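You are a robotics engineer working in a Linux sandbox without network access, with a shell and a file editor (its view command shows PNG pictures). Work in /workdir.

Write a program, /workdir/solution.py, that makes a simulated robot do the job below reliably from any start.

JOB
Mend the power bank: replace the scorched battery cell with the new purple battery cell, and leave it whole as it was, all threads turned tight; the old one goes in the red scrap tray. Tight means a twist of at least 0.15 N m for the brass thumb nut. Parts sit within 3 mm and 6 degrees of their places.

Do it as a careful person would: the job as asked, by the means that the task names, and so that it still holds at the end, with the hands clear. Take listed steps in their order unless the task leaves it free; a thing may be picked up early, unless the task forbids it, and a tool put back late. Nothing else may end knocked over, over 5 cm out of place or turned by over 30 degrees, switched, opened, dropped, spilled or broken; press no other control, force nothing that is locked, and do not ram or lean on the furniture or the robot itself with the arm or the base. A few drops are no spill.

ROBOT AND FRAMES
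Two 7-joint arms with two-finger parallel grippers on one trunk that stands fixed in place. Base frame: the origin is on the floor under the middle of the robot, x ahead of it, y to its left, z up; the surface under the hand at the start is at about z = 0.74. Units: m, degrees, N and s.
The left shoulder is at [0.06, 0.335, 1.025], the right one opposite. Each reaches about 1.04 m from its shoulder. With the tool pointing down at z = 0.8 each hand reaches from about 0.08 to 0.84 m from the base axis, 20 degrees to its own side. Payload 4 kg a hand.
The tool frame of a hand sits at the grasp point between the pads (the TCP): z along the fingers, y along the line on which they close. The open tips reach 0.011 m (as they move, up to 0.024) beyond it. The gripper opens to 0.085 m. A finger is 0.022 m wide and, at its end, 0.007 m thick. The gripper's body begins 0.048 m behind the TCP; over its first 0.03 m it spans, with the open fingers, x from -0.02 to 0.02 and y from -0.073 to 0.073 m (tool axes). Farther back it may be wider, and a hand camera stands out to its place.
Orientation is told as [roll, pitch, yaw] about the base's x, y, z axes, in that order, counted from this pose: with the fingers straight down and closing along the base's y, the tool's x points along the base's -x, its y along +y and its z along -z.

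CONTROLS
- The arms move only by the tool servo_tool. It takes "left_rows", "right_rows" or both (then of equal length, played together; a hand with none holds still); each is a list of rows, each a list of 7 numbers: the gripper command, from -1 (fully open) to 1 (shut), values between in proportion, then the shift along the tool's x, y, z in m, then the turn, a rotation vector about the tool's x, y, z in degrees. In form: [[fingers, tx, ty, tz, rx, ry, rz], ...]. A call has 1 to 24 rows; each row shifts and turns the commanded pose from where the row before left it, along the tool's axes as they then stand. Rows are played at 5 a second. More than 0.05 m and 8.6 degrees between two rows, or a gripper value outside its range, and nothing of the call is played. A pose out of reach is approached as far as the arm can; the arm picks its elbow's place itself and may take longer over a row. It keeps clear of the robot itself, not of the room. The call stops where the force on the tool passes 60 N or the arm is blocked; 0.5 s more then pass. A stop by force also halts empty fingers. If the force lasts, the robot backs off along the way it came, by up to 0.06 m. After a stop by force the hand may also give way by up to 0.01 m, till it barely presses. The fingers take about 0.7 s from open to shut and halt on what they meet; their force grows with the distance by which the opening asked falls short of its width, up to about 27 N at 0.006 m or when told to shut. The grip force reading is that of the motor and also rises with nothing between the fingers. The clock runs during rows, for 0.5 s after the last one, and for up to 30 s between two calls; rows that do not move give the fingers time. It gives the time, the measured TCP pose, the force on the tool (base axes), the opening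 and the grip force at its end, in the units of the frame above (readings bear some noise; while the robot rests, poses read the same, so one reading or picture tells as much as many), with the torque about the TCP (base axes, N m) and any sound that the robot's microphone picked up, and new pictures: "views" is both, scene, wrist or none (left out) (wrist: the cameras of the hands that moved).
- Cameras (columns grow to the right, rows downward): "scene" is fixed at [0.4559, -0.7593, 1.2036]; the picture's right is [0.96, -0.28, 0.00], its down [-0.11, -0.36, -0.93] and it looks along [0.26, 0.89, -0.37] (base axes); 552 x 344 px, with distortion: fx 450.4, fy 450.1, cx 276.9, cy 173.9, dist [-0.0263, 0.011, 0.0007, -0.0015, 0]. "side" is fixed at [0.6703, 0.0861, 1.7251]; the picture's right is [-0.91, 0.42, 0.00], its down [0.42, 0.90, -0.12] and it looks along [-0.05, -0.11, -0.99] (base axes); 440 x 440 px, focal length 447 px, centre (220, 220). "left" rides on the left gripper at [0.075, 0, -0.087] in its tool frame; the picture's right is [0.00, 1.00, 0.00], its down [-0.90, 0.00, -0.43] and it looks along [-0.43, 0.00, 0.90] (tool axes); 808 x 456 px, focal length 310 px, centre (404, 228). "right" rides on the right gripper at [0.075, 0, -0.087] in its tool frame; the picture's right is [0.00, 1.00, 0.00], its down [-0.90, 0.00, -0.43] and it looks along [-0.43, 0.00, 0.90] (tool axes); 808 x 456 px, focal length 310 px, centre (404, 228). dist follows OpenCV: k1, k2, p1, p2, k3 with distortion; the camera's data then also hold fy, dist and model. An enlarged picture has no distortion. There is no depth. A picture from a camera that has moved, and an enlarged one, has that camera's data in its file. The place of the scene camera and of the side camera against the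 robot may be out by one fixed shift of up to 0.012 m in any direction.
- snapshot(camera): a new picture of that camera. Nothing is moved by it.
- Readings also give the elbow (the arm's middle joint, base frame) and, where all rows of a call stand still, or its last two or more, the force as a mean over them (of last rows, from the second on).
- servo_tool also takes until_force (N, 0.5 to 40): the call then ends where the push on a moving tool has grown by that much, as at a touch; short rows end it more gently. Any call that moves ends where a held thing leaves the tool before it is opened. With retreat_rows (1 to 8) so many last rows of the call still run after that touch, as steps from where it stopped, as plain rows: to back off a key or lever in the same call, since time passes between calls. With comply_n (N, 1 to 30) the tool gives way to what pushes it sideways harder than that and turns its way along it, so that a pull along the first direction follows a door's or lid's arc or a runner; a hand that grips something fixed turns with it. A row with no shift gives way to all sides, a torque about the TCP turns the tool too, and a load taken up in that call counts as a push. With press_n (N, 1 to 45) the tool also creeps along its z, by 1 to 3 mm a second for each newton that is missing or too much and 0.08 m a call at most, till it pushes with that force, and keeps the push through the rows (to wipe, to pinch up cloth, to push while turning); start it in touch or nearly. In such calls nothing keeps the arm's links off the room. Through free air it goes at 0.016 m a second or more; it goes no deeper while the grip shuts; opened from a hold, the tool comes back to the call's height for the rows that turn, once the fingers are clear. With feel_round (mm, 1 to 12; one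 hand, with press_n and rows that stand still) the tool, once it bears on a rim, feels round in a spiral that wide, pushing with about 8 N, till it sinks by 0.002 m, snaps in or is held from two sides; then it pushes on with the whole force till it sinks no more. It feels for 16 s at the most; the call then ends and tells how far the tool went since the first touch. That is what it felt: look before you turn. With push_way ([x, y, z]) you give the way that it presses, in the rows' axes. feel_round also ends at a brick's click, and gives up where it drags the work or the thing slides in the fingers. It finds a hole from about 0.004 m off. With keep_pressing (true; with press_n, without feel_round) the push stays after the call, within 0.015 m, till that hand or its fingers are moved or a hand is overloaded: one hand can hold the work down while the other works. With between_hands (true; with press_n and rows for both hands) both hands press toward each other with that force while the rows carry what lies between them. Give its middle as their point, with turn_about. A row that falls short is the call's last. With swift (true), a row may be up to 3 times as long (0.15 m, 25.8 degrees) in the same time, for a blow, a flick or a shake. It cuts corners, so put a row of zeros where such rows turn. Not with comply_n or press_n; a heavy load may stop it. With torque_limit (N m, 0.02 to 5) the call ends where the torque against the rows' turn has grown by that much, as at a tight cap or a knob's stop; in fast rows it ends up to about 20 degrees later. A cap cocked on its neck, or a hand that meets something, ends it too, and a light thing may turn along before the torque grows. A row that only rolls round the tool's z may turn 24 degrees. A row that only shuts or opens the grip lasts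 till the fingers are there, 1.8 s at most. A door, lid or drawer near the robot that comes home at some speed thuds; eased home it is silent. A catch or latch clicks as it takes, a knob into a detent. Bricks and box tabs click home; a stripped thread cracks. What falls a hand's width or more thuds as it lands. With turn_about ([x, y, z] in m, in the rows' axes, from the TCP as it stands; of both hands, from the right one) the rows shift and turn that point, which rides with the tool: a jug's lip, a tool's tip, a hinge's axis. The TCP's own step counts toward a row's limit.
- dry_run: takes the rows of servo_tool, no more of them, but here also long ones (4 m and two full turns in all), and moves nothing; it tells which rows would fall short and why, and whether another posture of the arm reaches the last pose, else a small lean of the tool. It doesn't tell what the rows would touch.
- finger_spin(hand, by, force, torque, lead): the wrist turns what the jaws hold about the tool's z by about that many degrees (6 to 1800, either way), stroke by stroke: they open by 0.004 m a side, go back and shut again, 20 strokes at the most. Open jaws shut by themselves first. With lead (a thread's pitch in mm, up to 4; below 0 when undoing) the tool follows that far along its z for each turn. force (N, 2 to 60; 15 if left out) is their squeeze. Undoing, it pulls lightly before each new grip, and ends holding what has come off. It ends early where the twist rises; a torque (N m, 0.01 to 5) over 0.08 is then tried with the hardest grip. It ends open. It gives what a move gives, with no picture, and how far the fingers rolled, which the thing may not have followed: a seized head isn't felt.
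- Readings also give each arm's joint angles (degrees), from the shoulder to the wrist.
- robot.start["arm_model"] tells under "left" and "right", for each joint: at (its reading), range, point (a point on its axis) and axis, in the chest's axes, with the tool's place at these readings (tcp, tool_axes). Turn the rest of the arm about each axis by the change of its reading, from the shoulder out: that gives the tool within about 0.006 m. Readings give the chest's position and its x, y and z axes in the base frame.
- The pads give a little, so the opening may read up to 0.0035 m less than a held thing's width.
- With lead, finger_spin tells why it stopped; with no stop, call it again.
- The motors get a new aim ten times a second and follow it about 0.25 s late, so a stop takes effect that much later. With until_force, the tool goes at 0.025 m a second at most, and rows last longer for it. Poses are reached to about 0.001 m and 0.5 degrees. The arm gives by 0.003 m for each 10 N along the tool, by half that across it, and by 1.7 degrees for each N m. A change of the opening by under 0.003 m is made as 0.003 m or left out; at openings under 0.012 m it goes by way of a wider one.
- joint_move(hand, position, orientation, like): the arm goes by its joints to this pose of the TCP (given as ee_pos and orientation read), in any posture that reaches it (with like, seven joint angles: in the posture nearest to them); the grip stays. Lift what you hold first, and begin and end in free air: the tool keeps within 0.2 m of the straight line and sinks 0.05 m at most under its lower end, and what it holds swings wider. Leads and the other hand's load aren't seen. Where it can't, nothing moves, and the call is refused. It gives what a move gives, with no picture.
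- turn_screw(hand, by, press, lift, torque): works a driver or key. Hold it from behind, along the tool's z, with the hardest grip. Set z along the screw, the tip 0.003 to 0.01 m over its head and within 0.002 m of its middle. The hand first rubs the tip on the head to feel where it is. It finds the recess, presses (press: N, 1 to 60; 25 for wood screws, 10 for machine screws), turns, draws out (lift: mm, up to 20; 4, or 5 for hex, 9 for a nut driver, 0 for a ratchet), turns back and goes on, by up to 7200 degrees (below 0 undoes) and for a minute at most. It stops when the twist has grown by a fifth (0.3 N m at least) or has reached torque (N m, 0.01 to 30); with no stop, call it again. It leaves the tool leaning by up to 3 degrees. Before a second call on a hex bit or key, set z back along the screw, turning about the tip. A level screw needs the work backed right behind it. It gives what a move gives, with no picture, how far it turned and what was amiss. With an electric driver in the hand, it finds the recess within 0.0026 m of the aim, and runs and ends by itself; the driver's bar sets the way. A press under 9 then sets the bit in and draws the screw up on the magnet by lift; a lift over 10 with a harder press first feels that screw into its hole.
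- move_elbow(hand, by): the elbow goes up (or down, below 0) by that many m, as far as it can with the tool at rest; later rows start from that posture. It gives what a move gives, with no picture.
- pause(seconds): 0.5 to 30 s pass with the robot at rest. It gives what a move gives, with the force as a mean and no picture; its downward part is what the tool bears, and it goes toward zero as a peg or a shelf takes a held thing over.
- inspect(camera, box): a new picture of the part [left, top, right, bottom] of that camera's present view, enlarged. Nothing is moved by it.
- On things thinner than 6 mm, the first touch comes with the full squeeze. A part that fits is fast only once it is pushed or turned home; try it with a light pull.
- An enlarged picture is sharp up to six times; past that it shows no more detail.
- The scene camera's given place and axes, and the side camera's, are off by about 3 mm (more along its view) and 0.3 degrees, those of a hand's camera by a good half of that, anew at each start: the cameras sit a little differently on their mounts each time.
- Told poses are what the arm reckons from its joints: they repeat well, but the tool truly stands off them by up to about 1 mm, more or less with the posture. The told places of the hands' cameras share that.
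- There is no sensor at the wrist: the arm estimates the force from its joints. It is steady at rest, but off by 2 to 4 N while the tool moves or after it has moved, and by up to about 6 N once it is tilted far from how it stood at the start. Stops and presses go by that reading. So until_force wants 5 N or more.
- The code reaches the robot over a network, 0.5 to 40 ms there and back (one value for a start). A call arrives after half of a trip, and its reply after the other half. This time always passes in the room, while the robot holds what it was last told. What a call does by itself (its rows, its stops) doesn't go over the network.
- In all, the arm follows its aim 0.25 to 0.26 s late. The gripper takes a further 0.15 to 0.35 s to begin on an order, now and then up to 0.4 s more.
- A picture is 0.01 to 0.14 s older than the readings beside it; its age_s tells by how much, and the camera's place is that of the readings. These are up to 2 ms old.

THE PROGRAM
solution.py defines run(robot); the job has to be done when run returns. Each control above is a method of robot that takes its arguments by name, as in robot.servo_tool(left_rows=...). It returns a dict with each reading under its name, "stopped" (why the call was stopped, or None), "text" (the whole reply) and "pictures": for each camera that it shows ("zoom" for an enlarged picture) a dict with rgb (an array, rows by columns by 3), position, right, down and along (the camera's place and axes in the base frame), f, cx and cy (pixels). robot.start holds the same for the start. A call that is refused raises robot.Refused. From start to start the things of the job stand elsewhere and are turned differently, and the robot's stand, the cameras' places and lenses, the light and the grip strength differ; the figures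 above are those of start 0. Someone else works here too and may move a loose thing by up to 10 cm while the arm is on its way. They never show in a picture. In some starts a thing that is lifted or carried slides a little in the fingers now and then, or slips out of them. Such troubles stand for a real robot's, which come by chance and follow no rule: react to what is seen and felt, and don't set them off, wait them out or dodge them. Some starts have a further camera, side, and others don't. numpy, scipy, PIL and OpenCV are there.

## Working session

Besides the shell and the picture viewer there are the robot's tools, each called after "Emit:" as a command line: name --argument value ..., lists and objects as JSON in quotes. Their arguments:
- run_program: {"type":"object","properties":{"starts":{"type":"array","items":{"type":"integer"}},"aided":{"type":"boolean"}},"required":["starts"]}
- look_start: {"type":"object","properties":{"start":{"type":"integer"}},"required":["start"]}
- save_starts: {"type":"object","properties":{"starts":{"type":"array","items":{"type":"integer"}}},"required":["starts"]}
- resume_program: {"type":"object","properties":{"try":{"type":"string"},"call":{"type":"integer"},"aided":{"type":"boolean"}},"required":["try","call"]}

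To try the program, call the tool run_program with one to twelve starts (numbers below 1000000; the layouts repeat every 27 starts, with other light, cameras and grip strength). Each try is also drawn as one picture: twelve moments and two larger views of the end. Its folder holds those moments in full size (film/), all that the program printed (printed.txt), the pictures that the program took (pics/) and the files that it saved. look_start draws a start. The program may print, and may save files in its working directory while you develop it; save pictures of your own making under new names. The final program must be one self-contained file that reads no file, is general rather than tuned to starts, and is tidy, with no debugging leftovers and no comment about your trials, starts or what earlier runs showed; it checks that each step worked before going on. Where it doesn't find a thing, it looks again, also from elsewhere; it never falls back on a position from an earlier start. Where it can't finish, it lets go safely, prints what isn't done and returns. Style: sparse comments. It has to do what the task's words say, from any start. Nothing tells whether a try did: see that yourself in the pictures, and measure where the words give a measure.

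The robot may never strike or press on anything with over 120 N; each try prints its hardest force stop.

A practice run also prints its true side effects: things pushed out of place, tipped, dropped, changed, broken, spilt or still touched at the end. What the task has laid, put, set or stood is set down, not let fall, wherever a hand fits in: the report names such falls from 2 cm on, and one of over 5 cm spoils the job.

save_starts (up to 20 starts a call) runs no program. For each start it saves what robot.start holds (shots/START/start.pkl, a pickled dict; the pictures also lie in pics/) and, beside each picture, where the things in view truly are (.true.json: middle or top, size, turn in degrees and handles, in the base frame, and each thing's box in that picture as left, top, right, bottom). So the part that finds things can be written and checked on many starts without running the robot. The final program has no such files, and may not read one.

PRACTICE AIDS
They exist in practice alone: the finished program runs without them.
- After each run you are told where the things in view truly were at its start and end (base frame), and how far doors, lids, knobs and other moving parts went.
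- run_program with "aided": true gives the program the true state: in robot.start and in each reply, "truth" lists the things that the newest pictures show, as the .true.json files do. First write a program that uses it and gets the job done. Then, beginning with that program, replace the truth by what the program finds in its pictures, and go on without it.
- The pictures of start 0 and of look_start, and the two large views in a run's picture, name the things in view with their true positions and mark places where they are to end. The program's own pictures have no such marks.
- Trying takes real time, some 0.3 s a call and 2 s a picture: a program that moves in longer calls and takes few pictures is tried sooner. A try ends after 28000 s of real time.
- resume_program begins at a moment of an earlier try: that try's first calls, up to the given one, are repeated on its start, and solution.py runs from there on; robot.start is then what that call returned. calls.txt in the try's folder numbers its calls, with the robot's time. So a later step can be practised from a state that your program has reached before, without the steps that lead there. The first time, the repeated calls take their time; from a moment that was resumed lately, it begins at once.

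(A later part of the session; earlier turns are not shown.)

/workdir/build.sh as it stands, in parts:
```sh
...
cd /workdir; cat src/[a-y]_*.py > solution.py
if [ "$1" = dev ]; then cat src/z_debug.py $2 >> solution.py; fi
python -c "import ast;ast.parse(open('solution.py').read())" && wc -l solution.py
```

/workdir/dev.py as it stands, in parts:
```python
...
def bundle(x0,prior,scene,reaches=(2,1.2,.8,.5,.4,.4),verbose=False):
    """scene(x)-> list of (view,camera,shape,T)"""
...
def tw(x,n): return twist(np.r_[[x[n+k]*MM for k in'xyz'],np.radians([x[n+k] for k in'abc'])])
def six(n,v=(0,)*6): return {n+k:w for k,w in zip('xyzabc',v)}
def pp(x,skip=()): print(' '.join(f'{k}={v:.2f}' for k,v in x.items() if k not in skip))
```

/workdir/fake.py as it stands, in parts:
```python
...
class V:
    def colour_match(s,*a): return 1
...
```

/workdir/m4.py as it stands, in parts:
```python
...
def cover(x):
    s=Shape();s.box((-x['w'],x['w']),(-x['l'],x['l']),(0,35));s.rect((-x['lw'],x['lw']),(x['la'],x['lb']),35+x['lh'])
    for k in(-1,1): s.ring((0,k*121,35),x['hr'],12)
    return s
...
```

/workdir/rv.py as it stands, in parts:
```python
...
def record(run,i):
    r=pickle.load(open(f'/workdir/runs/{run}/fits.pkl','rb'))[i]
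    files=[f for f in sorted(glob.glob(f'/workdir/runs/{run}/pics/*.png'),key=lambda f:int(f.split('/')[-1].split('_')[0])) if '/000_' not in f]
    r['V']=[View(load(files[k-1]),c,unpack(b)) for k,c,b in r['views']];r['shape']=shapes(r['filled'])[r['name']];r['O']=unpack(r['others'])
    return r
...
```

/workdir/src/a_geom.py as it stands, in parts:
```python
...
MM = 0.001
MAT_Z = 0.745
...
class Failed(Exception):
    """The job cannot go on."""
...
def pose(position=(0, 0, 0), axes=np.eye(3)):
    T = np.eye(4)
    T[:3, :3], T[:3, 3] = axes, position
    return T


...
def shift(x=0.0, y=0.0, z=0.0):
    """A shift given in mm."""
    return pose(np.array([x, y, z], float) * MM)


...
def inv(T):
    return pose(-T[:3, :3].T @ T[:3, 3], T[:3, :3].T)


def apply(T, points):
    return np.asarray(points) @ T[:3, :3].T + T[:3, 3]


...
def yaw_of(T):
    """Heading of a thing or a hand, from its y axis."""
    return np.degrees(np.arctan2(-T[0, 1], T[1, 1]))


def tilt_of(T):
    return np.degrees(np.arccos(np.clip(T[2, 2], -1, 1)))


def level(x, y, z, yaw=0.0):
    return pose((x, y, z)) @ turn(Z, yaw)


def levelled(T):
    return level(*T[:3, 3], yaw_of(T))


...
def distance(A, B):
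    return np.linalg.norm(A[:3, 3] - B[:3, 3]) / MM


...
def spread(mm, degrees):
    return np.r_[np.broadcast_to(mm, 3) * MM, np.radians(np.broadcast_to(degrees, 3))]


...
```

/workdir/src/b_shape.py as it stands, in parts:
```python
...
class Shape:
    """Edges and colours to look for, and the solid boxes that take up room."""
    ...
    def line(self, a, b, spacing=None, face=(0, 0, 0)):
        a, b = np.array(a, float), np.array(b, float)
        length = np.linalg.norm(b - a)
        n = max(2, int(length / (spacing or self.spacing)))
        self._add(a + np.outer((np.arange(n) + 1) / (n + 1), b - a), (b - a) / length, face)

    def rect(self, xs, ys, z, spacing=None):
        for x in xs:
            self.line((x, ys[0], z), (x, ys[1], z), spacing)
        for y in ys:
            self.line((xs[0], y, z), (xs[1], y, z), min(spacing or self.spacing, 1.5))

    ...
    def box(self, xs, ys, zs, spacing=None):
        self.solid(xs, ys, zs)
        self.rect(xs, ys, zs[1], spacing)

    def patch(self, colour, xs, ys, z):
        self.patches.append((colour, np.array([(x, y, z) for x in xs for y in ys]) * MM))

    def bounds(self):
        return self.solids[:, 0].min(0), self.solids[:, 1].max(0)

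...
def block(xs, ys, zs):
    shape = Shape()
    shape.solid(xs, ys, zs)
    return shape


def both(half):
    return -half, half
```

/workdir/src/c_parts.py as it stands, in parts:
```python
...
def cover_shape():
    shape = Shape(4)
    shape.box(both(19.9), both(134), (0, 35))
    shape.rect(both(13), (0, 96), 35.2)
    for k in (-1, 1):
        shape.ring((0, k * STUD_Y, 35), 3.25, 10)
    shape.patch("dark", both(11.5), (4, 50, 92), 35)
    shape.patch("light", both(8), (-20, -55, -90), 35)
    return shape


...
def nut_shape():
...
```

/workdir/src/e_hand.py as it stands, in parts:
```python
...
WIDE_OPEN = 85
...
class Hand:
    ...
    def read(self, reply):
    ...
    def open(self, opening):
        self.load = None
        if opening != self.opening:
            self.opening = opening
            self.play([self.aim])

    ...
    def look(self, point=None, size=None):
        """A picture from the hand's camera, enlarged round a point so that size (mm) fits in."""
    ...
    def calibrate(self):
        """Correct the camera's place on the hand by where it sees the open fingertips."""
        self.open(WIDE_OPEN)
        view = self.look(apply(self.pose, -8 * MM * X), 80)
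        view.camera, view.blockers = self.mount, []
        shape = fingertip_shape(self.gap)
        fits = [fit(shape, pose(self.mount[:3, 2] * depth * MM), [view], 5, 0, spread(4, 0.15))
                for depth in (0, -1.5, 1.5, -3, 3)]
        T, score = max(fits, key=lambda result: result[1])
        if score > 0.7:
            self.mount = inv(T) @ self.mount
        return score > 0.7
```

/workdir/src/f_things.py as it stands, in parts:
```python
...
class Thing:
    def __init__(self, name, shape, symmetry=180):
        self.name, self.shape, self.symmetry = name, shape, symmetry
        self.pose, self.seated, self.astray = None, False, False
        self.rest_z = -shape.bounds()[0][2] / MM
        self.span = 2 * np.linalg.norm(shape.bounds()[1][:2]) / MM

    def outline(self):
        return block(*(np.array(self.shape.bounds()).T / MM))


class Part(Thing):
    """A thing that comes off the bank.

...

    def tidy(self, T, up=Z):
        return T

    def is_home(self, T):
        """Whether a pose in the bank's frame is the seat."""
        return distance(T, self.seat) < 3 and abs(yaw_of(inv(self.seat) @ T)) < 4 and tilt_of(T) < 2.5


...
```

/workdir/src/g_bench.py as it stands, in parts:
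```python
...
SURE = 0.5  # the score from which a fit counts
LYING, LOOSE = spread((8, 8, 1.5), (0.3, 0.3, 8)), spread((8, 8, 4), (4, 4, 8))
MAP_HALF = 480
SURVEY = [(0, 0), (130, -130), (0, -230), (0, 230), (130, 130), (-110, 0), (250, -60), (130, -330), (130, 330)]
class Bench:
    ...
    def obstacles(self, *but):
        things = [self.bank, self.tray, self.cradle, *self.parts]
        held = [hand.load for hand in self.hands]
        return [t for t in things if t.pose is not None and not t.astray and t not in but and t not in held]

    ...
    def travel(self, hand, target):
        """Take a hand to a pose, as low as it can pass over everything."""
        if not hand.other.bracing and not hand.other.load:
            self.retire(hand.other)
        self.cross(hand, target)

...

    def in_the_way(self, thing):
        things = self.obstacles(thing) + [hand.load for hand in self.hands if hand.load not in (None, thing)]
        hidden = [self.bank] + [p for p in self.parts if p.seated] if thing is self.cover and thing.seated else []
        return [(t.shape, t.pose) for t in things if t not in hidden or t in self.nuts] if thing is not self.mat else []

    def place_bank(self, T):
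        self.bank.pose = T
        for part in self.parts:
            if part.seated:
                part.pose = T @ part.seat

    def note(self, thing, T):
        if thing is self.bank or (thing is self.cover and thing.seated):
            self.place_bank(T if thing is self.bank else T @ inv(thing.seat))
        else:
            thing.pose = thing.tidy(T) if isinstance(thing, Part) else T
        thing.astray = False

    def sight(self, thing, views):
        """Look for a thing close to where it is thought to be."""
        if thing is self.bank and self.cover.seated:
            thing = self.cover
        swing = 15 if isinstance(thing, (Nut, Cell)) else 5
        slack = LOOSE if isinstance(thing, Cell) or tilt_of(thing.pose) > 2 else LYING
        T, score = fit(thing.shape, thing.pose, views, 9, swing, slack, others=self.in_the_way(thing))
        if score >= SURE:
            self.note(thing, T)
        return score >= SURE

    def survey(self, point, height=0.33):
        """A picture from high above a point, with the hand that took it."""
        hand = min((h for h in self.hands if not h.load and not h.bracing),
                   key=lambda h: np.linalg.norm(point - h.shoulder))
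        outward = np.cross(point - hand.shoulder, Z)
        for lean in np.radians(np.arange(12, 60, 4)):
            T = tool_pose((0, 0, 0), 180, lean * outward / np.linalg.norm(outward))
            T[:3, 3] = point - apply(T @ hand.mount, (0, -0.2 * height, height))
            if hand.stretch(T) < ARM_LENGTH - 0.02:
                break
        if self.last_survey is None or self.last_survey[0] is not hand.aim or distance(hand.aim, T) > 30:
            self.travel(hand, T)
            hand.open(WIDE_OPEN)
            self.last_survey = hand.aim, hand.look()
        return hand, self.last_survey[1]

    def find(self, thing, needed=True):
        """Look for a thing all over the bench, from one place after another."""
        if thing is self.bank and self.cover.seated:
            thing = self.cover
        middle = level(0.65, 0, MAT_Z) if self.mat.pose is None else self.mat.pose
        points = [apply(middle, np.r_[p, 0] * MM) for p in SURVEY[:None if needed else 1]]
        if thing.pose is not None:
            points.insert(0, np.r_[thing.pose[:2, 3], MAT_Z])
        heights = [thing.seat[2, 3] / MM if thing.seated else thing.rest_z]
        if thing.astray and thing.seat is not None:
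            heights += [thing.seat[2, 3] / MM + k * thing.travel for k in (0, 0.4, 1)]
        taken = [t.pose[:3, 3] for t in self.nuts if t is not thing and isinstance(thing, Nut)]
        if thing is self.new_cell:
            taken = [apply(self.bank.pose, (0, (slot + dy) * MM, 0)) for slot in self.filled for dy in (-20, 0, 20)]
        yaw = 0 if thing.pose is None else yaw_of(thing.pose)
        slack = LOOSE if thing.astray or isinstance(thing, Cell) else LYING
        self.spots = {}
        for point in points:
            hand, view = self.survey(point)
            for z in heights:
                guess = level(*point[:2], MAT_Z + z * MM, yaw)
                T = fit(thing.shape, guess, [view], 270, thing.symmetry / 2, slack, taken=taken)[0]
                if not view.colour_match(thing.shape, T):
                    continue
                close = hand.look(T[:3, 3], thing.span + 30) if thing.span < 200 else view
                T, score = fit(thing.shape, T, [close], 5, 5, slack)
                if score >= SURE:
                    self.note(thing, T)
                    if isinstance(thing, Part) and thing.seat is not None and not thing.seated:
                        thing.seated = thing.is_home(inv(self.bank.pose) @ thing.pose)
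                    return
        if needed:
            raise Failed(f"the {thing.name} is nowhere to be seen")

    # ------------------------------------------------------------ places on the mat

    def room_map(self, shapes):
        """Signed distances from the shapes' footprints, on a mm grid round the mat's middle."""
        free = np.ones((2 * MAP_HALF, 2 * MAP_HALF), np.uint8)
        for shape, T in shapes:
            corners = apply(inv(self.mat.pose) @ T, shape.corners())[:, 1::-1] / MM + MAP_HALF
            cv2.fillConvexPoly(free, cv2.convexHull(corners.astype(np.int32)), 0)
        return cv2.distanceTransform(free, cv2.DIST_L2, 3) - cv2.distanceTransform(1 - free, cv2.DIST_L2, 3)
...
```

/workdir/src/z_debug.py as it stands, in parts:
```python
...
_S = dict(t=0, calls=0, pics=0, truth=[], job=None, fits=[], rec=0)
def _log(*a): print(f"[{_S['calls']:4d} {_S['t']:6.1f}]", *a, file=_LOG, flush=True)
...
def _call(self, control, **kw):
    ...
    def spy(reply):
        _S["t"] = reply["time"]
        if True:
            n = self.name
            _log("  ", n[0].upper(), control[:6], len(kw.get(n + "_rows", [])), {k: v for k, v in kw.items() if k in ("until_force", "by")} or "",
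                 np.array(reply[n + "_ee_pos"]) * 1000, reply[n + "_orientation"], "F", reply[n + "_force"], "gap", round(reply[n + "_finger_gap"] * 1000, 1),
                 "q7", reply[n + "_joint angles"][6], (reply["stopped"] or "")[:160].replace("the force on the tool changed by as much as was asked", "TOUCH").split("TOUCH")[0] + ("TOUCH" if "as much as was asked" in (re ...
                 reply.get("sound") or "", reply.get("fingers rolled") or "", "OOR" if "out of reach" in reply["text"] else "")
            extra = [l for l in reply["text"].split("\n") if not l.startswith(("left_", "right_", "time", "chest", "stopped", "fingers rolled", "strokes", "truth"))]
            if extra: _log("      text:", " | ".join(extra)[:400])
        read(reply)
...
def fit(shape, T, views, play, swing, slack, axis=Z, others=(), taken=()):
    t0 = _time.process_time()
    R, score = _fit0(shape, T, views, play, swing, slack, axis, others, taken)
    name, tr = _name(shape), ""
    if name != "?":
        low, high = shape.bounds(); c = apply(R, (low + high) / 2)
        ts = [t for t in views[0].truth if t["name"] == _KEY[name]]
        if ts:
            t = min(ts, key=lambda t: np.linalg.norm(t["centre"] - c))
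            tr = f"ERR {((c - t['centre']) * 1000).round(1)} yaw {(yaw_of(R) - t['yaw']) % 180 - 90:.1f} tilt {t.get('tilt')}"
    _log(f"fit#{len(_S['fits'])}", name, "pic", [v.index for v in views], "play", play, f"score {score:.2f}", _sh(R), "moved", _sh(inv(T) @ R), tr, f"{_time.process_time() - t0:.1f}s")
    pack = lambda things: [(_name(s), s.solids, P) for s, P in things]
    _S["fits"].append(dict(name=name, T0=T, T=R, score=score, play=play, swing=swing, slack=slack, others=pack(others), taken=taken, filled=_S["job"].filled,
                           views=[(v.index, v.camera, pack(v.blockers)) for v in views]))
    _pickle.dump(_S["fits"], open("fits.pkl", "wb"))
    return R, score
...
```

View /tmp/m.png

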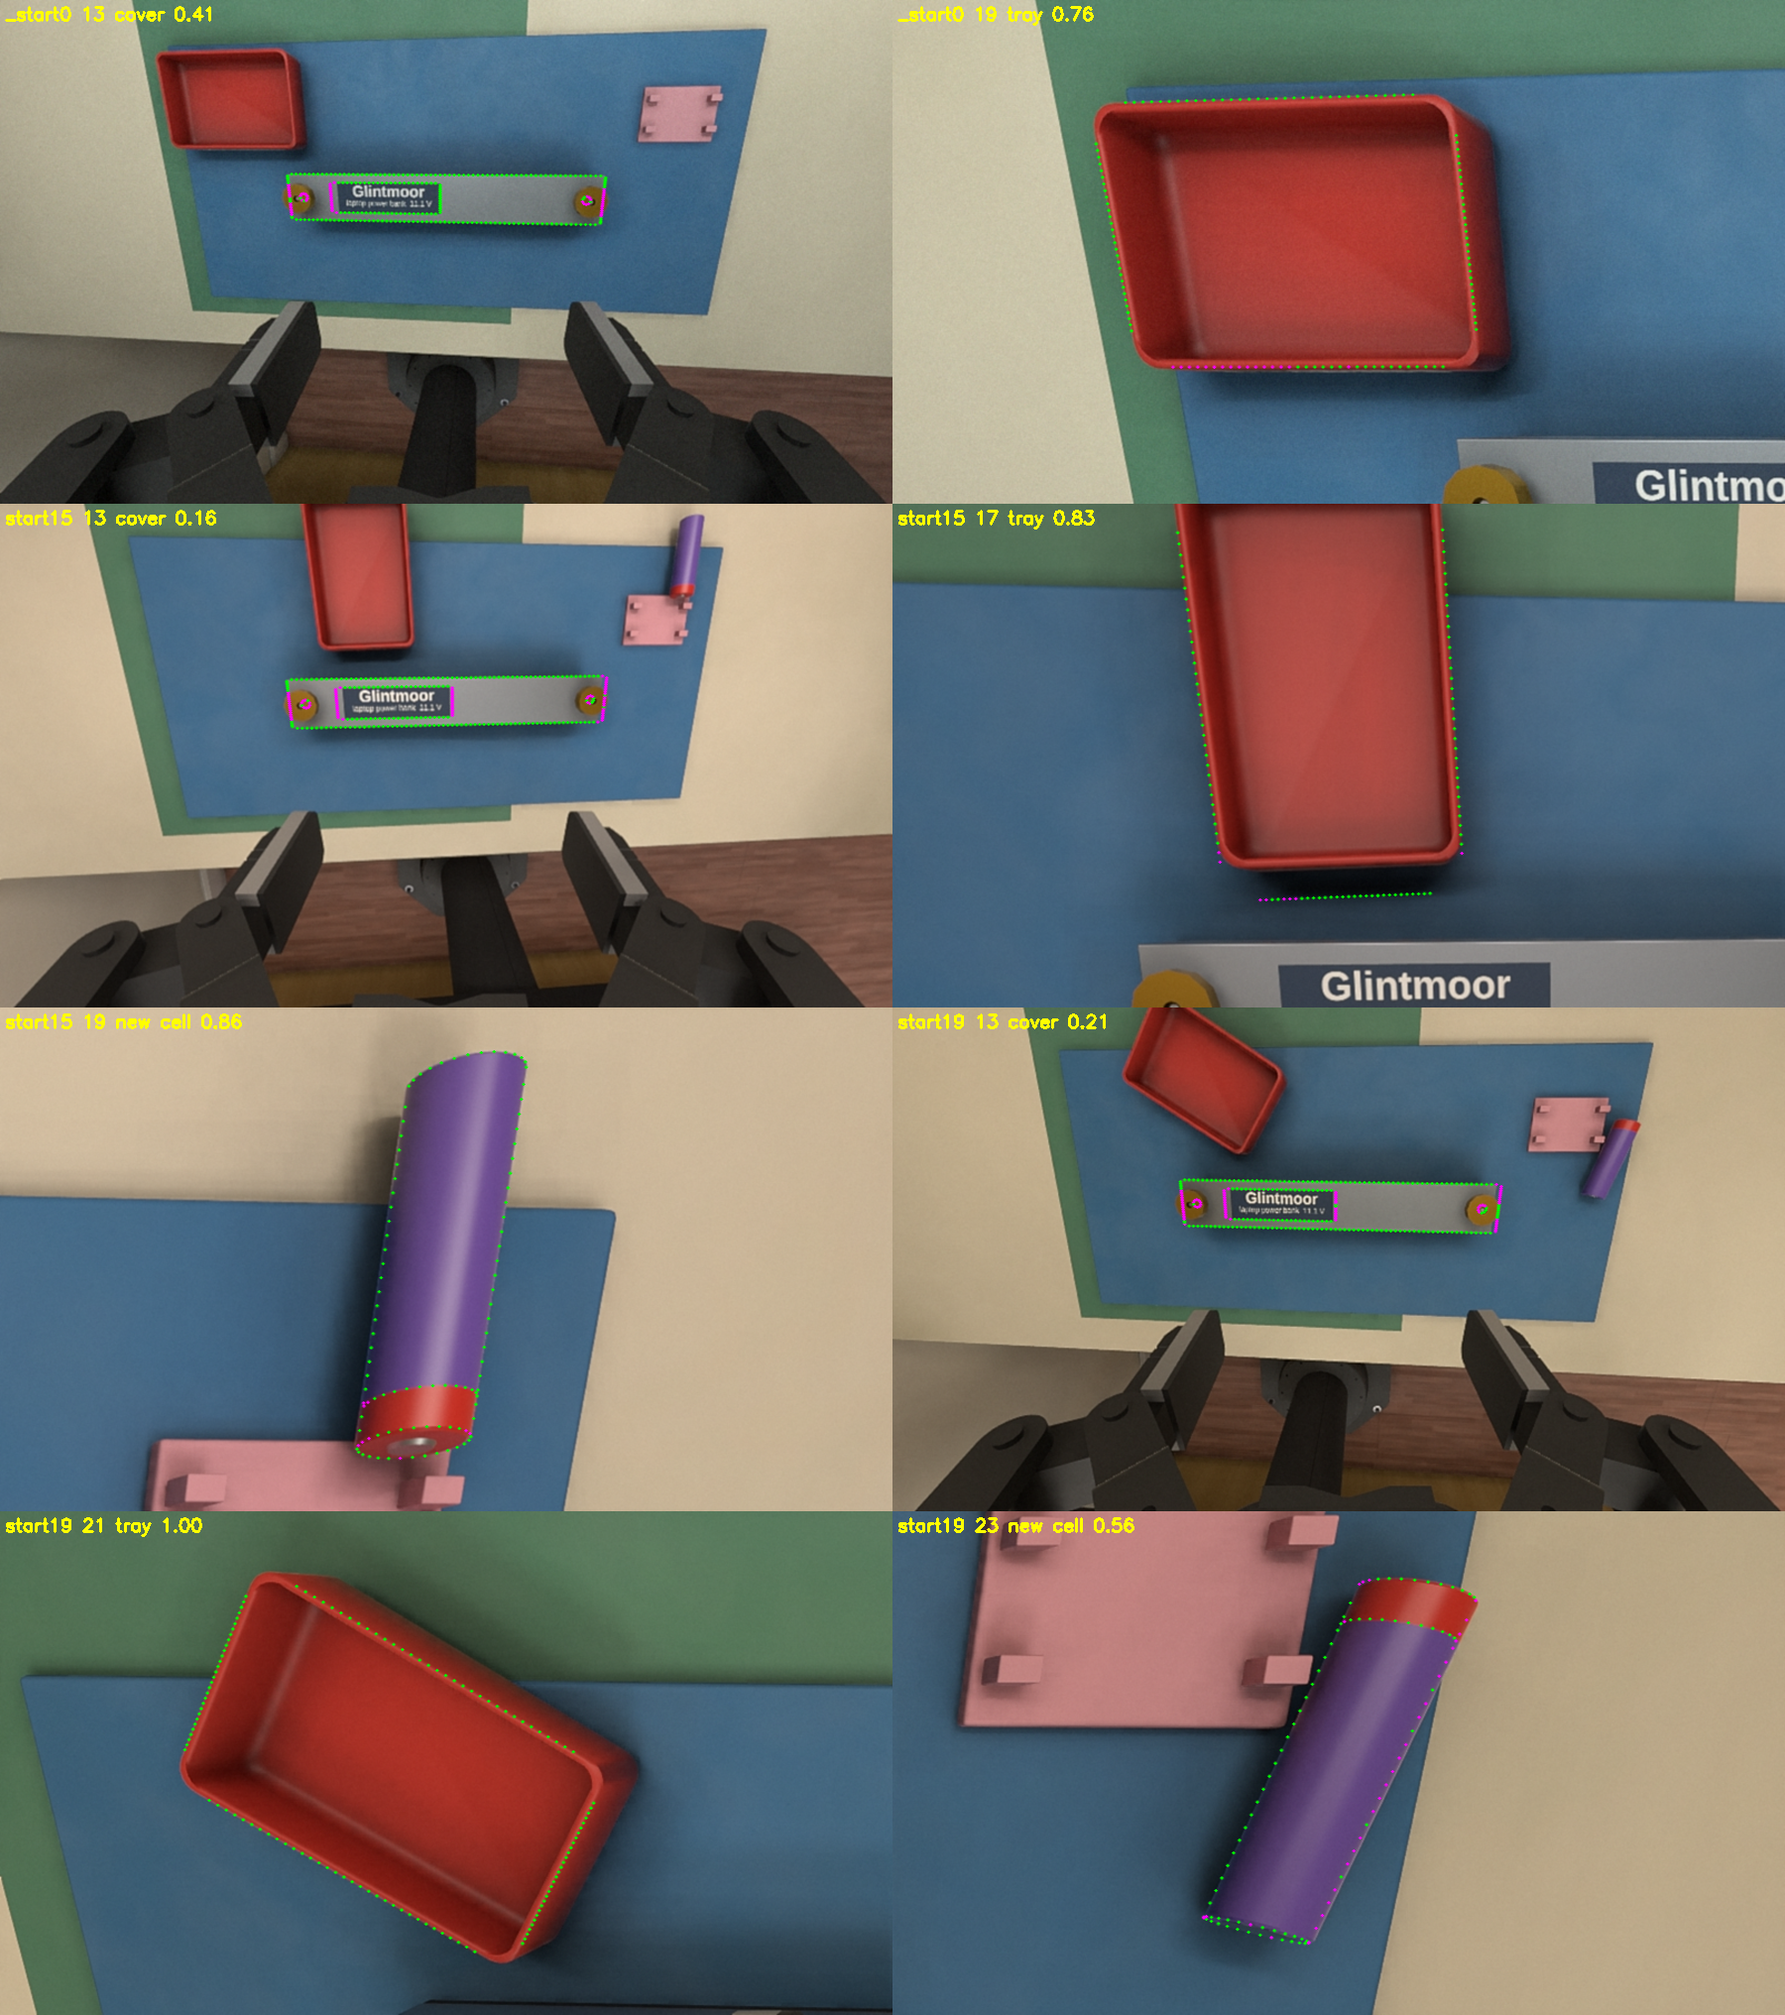

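```bash
cd /workdir && cat > m6.py <<'E'
exec(open('/workdir/rv.py').read().split("if __name__")[0])
R=[record(f'013_start{s}',i) for s,ids in ((0,(13,15,17)),(13,(13,15)),(15,(13,15)),(19,(13,15,17))) for i in ids]
def cov(x):
    s=Shape(4);s.box(both(x['w']),both(134),(0,35));s.rect(both(x['lw']),(x['l0'],x['l1']),35.2);return s
x0=dict(w=19.9,lw=13,l0=0,l1=90);pr=dict(w=.5,lw=1,l0=2,l1=2)
for k,r in enumerate(R):
    T=levelled(r['T']);T[2,3]=.749
    r['B']=T;x0.update(six(f'p{k}'));pr.update({f'p{k}a':.3,f'p{k}b':.3})
    r['V'][0].blockers+=[(nut_shape(),T@shift(y=j*121,z=35)) for j in(-1,1)]
x,sd=bundle(x0,pr,lambda x:[(r['V'][0],r['views'][0][1],cov(x),r['B']@tw(x,f'p{k}')) for k,r in enumerate(R)],reaches=(3,2.5,2,1.2,.8,.5),verbose=True)
print({k:round(x[k],2) for k in('w','lw','l0','l1')},[round(x[f'p{k}z'],1) for k in range(len(R))])
R=[record(f'013_start{s}',i) for s,ids in ((0,(19,)),(13,(17,)),(19,(21,))) for i in ids]
def tr(x):
    s=Shape(3)
    for k in (-1,1): s.line((k*x['w'],-50,x['h']),(k*x['w'],50,x['h']));s.line((-30,k*x['l'],x['h']),(30,k*x['l'],x['h']),2)
    return s
for k,r in enumerate(R):
    x0=dict(w=39.5,l=59.5,h=25,**six('p'));pr=dict(h=.01,pz=.01,pa=.1,pb=.1);T=levelled(r['T']);T[2,3]=.745
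    x,sd=bundle(x0,pr,lambda x:[(r['V'][0],r['views'][0][1],tr(x),T@tw(x,'p'))],verbose=True);pp(x)
E
python m6.py; python rv.py 013_start13 17 21 16 22
```

```text
median mm [0.11, 0.17, 0.12, 0.09, 0.11, 0.1, 0.13, 0.08, 0.16, 0.1]
{'w': np.float64(20.19), 'lw': np.float64(12.81), 'l0': np.float64(0.43), 'l1': np.float64(89.96)} [np.float64(-0.9), np.float64(-0.5), np.float64(-0.0), np.float64(-0.5), np.float64(-1.0), np.float64(-0.6), np.float64(-0.7), np.float64(-1.1), np.float64(0.2), np.float64(-0.3)]
median mm [0.03]
w=40.23 l=58.50 h=25.00 px=-0.11 py=0.38 pz=0.00 pa=-0.01 pb=-0.00 pc=0.07
median mm [0.04]
w=39.59 l=58.81 h=25.00 px=-0.63 py=0.07 pz=-0.00 pa=-0.01 pb=0.00 pc=0.07
median mm [0.03]
w=39.64 l=59.54 h=25.00 px=-0.40 py=0.48 pz=0.00 pa=-0.03 pb=-0.01 pc=-0.06
013_start13 17 tray 1.0 [696.95 316.69 741.18  -0.18   1.29  85.28]
013_start13 21 new cell 0.86 [ 931.79   30.92  751.78   -0.35    0.   -174.22]
013_start13 16 tray 1.0 [697.02 316.65 741.19  -0.02   0.61  85.32]
013_start13 22 cradle 0.98 [724.61 -90.5  746.84  -0.09  -0.04   0.13]
```

```bash
cd /workdir && python - <<'E'
def sub(f,a,b):
    s=open(f).read(); assert s.count(a)==1,(f,a,s.count(a)); open(f,'w').write(s.replace(a,b))
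sub('src/c_parts.py','''    shape.box(both(19.9), both(134), (0, 35))
    shape.rect(both(13), (0, 96), 35.2)''','''    shape.box(both(20), both(134), (0, 35))
    shape.rect(both(12.8), (0.2, 90), 35.2)''')
sub('src/c_parts.py','(4, 50, 92), 35)','(3, 87), 35)')
sub('src/c_parts.py','shape.patch("dark", both(11.5), (3, 87), 35)','shape.patch("dark", (-11, -1, 11), (3, 87), 35)')
s=open('src/g_bench.py').read()
a=s.index('    def in_the_way'); b=s.index('    def place_bank')
s=s[:a]+'''    def outermost(self, thing):
        """The closed bank is known by its cover."""
        return self.cover if thing is self.bank and self.cover.seated else thing

    def in_the_way(self, thing, T):
        """What may hide a thing that stands at a pose."""
        things = self.obstacles(thing) + [hand.load for hand in self.hands if hand.load not in (None, thing)]
        if thing is not self.outermost(self.bank):
            return [(t.shape, t.pose) for t in things]
        bank, on_it = (T, self.parts) if thing is self.bank else (T @ inv(thing.seat), self.nuts)
        return ([(t.shape, t.pose) for t in things if t is not self.bank and not t.seated]
                + [(p.shape, bank @ p.seat) for p in on_it if p.seated])

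'''+s[b:]
a=s.index('    def note(self'); b=s.index('    def survey')
s=s[:a]+'''    def note(self, thing, T):
        if thing is self.outermost(self.bank):
            self.place_bank(T if thing is self.bank else T @ inv(thing.seat))
        else:
            thing.pose = thing.tidy(T)
        thing.astray = False

    def sight(self, thing, views, guess=None):
        """Look for a thing close to where it is thought to be."""
        thing = self.outermost(thing)
        guess = thing.pose if guess is None else guess
        loose = isinstance(thing, Cell) or thing.astray or tilt_of(guess) > 2
        T, score = fit(thing.shape, guess, views, 9, 15 if thing.span < 80 else 4, LOOSE if loose else LYING,
                       others=self.in_the_way(thing, guess))
        if score >= SURE:
            self.note(thing, T)
        return score >= SURE

'''+s[b:]
a=s.index('    def find(self'); b=s.index('    # ------------------------------------------------------------ places on')
s=s[:a]+'''    def find(self, thing, needed=True):
        """Look for a thing all over the bench, from one place after another."""
        thing, self.spots = self.outermost(thing), {}
        middle = level(0.65, 0, MAT_Z) if self.mat.pose is None else self.mat.pose
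        points = [apply(middle, np.r_[p, 0] * MM) for p in SURVEY[:None if needed else 3]]
        if thing.pose is not None:
            points.insert(0, thing.pose[:3, 3])
        heights = [thing.seat[2, 3] / MM if thing.seated else thing.rest_z]
        if thing.astray and thing.seat is not None:
            heights += [thing.seat[2, 3] / MM + k * thing.travel for k in (0, 0.5, 1)]
        taken = [nut.pose[:3, 3] for nut in self.nuts if nut is not thing and thing in self.nuts]
        if thing is self.new_cell:
            taken = [apply(self.bank.pose, (0, (slot + y) * MM, 0)) for slot in self.filled for y in (-20, 0, 20)]
        yaw = 0 if thing.pose is None else yaw_of(thing.pose)
        for point in points:
            view = self.survey(point)[1]
            for z in heights:
                guess = level(*point[:2], MAT_Z + z * MM, yaw)
                T = fit(thing.shape, guess, [view], 270, thing.symmetry / 2, LYING, taken=taken)[0]
                if (view.colour_match(thing.shape, T) or 0) > 0.55 and self.confirm(thing, T):
                    return
        if needed:
            raise Failed(f"the {thing.name} is nowhere to be seen")

    def confirm(self, thing, T):
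        """Take a closer look at what may be the thing."""
        hand, view = self.survey(T[:3, 3])
        T = fit(thing.shape, T, [view], 20, 5, LYING)[0]
        if not self.sight(thing, [hand.look(T[:3, 3], thing.span + 30) if thing.span < 150 else view], T):
            return False
        if thing.seat is not None and not thing.seated:
            thing.seated = thing.is_home(inv(self.bank.pose) @ thing.pose)
        return True

'''+s[b:]
s=s.replace('''            T[:3, 3] = point - apply(T @ hand.mount, (0, -0.2 * height, height))''','''            T[:3, 3] = np.r_[point[:2], MAT_Z] - apply(T @ hand.mount, (0, -0.2 * height, height))''')
s=s.replace('''        if self.last_survey is None or self.last_survey[0] is not hand.aim or distance(hand.aim, T) > 30:
            self.travel(hand, T)
            hand.open(WIDE_OPEN)
''','''        if self.last_survey is None or self.last_survey[0] is not hand.aim or distance(hand.aim, T) > 60:
            self.travel(hand, T)
            hand.open(WIDE_OPEN)
''')
s=s.replace('spread((8, 8, 1.5), (0.3, 0.3, 8))','spread((8, 8, 0.8), (0.25, 0.25, 8))')
open('src/g_bench.py','w').write(s)
f='src/f_things.py'
sub(f,'''        self.pose, self.seated, self.astray = None, False, False
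''','''        self.pose = self.seat = None
        self.seated = self.astray = False
''')
sub(f,'''        return block(*(np.array(self.shape.bounds()).T / MM))
''','''        return block(*(np.array(self.shape.bounds()).T / MM))

    def tidy(self, T, up=Z):
        return T
''')
sub(f,'''    def tidy(self, T, up=Z):
        return T

    def is_home''','''    def is_home''')
sub('src/e_hand.py','for depth in (0, -1.5, 1.5, -3, 3)]','for depth in np.arange(-6, 7, 1.5)]')
sub('src/e_hand.py','''        if score > 0.7:
            self.mount = inv(T) @ self.mount
        return score > 0.7''','''        if score > 0.8:
            self.mount = inv(T) @ self.mount
        return score > 0.8''')
sub('src/z_debug.py','''    _log(f"fit#{len(_S['fits'])}", name,''','''    if name != "?" or score > 0.8: _log(f"fit#{len(_S['fits'])}", name,''')
sub('src/z_debug.py','''"strokes", "truth"))]''','''"strokes", "truth", "left joints allow", "right joints allow"))]''')
E
python fake.py 5 | tail -2; ./build.sh dev
```

```text
   grip nut 7.4 left cost 0.0 yaw/lean 180 [ 0.  0. -0.] 35 0.0s
   time 892 pics 58 max stretch 0.726
1623 solution.py
```

Emit:
run_program --starts '[3,5,18,21]' --aided true

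```text
start 3: the program ran to its end; ended at 1056 s after 566 calls; force stops 0; side effects: none; picture: runs/014_start3/film.png
truly, at the start (base frame, m): power bank cover middle [0.655, 0.06, 0.766], turned -90.0 degrees; purple battery cell middle [0.649, -0.165, 0.754], turned -12.0 degrees; brass thumb nut middle [0.655, 0.181, 0.79], turned -90.0 degrees; brass thumb nut middle [0.655, -0.061, 0.79], turned -90.0 degrees; red scrap tray inside top [0.642, 0.269, 0.749], turned 179.0 degrees; red scrap tray middle [0.642, 0.269, 0.758], turned 179.0 degrees; power bank middle [0.655, 0.06, 0.77], turned -90.0 degrees; blue work mat middle [0.665, 0.06, 0.742], turned -90.0 degrees; cell cradle middle [0.725, -0.14, 0.75], turned -90.0 degrees
truly, at the end (base frame, m): cell retainer middle [0.765, 0.188, 0.748], turned -90.0 degrees; charge board middle [0.723, 0.061, 0.748], turned -90.0 degrees; power bank cover middle [0.582, 0.038, 0.762], turned -90.0 degrees; purple battery cell middle [0.655, 0.134, 0.758], turned -91.0 degrees; purple battery cell middle [0.654, 0.063, 0.765], turned -91.0 degrees; purple battery cell middle [0.653, -0.008, 0.758], turned -91.0 degrees; brass thumb nut middle [0.729, 0.246, 0.751], turned -113.0 degrees; brass thumb nut middle [0.649, -0.107, 0.751], turned 153.0 degrees; scorched battery cell middle [0.642, 0.27, 0.758], turned 178.0 degrees; red scrap tray inside top [0.643, 0.269, 0.749], turned 179.0 degrees; red scrap tray middle [0.643, 0.269, 0.758], turned 179.0 degrees; cell cradle middle [0.726, -0.14, 0.75], turned -90.0 degrees
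Setback: the nut does not lie where it was put
Setback: the bank is not where it was
Setback: the bank is not where it was
Setback: the bank is not where it was
Setback: the bank is not where it was
Setback: the bank is not where it was
Setback: the bank is not where it was
Setback: the new cell does not sit right
Setback: the retainer is not where it was
Setback: the retainer is not where it was
Setback: the retainer is not where it was
Setback: the bank is not where it was
Setback: the retainer does not go into its place
Setback: the bank is not where it was
Stopped: too many setbacks. Not done: put the retainer back; put the board back; put the cover back; screw a nut on tight; screw a nut on tight

start 5: the program ran to its end; ended at 1178 s after 772 calls; force stops 0; side effects: none; picture: runs/014_start5/film.png
truly, at the start (base frame, m): power bank cover middle [0.655, 0.01, 0.766], turned -90.0 degrees; purple battery cell middle [0.653, -0.22, 0.754], turned -97.0 degrees; brass thumb nut middle [0.655, 0.131, 0.79], turned -90.0 degrees; brass thumb nut middle [0.655, -0.111, 0.79], turned -90.0 degrees; red scrap tray inside top [0.737, 0.2, 0.749], turned -90.0 degrees; cell cradle middle [0.725, -0.19, 0.75], turned -90.0 degrees; power bank middle [0.655, 0.01, 0.77], turned -90.0 degrees; blue work mat middle [0.665, 0.01, 0.742], turned -90.0 degrees; red scrap tray middle [0.737, 0.2, 0.758], turned -90.0 degrees
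truly, at the end (base frame, m): cell retainer middle [0.586, 0.177, 0.748], turned -90.0 degrees; charge board middle [0.72, 0.041, 0.748], turned -90.0 degrees; power bank cover middle [0.578, -0.078, 0.762], turned -90.0 degrees; purple battery cell middle [0.655, 0.082, 0.758], turned -90.0 degrees; purple battery cell middle [0.657, 0.011, 0.765], turned -92.0 degrees; purple battery cell middle [0.656, -0.06, 0.758], turned -90.0 degrees; brass thumb nut middle [0.656, 0.201, 0.751], turned -113.0 degrees; brass thumb nut middle [0.719, -0.102, 0.751], turned -114.0 degrees; scorched battery cell middle [0.738, 0.199, 0.758], turned 120.0 degrees; red scrap tray inside top [0.737, 0.2, 0.749], turned -90.0 degrees; cell cradle middle [0.725, -0.19, 0.75], turned -90.0 degrees; red scrap tray middle [0.737, 0.2, 0.758], turned -90.0 degrees
Setback: the new cell is not where it was
Setback: the new cell does not sit right
Setback: the retainer does not go into its place
Setback: the retainer does not go into its place
Setback: the retainer does not go into its place
Setback: the retainer does not go into its place
Setback: the retainer does not go into its place
Setback: the retainer does not go into its place
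Stopped: too many setbacks. Not done: put the retainer back; put the board back; put the cover back; screw a nut on tight; screw a nut on tight

start 18: the program ran to its end; ended at 820 s after 356 calls; force stops 0; side effects: none; picture: runs/014_start18/film.png
truly, at the start (base frame, m): power bank cover middle [0.555, 0.06, 0.766], turned -90.0 degrees; purple battery cell middle [0.625, -0.067, 0.754], turned 33.0 degrees; brass thumb nut middle [0.555, 0.181, 0.79], turned -90.0 degrees; brass thumb nut middle [0.555, -0.061, 0.79], turned -90.0 degrees; red scrap tray inside top [0.637, 0.25, 0.749], turned -90.0 degrees; red scrap tray middle [0.637, 0.25, 0.758], turned -90.0 degrees; power bank middle [0.555, 0.06, 0.77], turned -90.0 degrees; blue work mat middle [0.565, 0.06, 0.742], turned -90.0 degrees; cell cradle middle [0.625, -0.14, 0.75], turned -90.0 degrees
truly, at the end (base frame, m): cell retainer middle [0.554, 0.061, 0.771], turned -90.0 degrees; charge board middle [0.623, 0.059, 0.748], turned -90.0 degrees; power bank cover middle [0.478, -0.027, 0.762], turned -90.0 degrees; purple battery cell middle [0.555, 0.132, 0.758], turned -90.0 degrees; purple battery cell middle [0.555, 0.061, 0.758], turned -90.0 degrees; brass thumb nut middle [0.554, 0.252, 0.751], turned -110.0 degrees; brass thumb nut middle [0.553, -0.133, 0.751], turned 63.0 degrees; scorched battery cell middle [0.638, 0.248, 0.758], turned -120.0 degrees; red scrap tray inside top [0.637, 0.25, 0.749], turned -90.0 degrees; red scrap tray middle [0.637, 0.25, 0.758], turned -90.0 degrees; cell cradle middle [0.625, -0.14, 0.75], turned -90.0 degrees; power bank middle [0.555, 0.061, 0.77], turned -90.0 degrees; blue work mat middle [0.565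, 0.06, 0.742], turned -90.0 degrees
Setback: the nut does not lie where it was put
Setback: the bank is not where it was
Setback: the bank is not where it was
Setback: the new cell does not sit right
Setback: the retainer does not sit right
Stopped: the bank is nowhere to be seen. Not done: put the retainer back; put the board back; put the cover back; screw a nut on tight; screw a nut on tight

start 21: the program ran to its end; ended at 706 s after 363 calls; force stops 0; side effects: none; picture: runs/014_start21/film.png
truly, at the start (base frame, m): power bank cover middle [0.605, -0.04, 0.766], turned -90.0 degrees; purple battery cell middle [0.608, -0.24, 0.754], turned -70.0 degrees; brass thumb nut middle [0.605, 0.081, 0.79], turned -90.0 degrees; brass thumb nut middle [0.605, -0.161, 0.79], turned -90.0 degrees; red scrap tray inside top [0.687, 0.15, 0.749], turned -90.0 degrees; cell cradle middle [0.675, -0.24, 0.75], turned -90.0 degrees; power bank middle [0.605, -0.04, 0.77], turned -90.0 degrees; blue work mat middle [0.615, -0.04, 0.742], turned -90.0 degrees; red scrap tray middle [0.687, 0.15, 0.758], turned -90.0 degrees
truly, at the end (base frame, m): cell retainer middle [0.722, -0.128, 0.748], turned -90.0 degrees; charge board middle [0.673, -0.032, 0.748], turned -90.0 degrees; power bank cover middle [0.529, -0.04, 0.762], turned -90.0 degrees; purple battery cell middle [0.604, 0.034, 0.758], turned -90.0 degrees; purple battery cell middle [0.572, -0.225, 0.754], turned -90.0 degrees; purple battery cell middle [0.605, -0.108, 0.758], turned -90.0 degrees; brass thumb nut middle [0.604, 0.152, 0.751], turned -110.0 degrees; brass thumb nut middle [0.665, -0.152, 0.751], turned 65.0 degrees; scorched battery cell middle [0.688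, 0.15, 0.758], turned -121.0 degrees; red scrap tray inside top [0.687, 0.15, 0.749], turned -90.0 degrees; cell cradle middle [0.675, -0.24, 0.75], turned -90.0 degrees; red scrap tray middle [0.687, 0.15, 0.758], turned -90.0 degrees
Setback: the new cell does not sit right
Setback: the new cell does not sit well in the fingers
Setback: the new cell is not where it was
Setback: the new cell is not where it was
Setback: the fingers missed the new cell
Setback: the new cell is not where it was
Stopped: too many setbacks. Not done: put the new cell in; put the retainer back; put the board back; put the cover back; screw a nut on tight; screw a nut on tight
```

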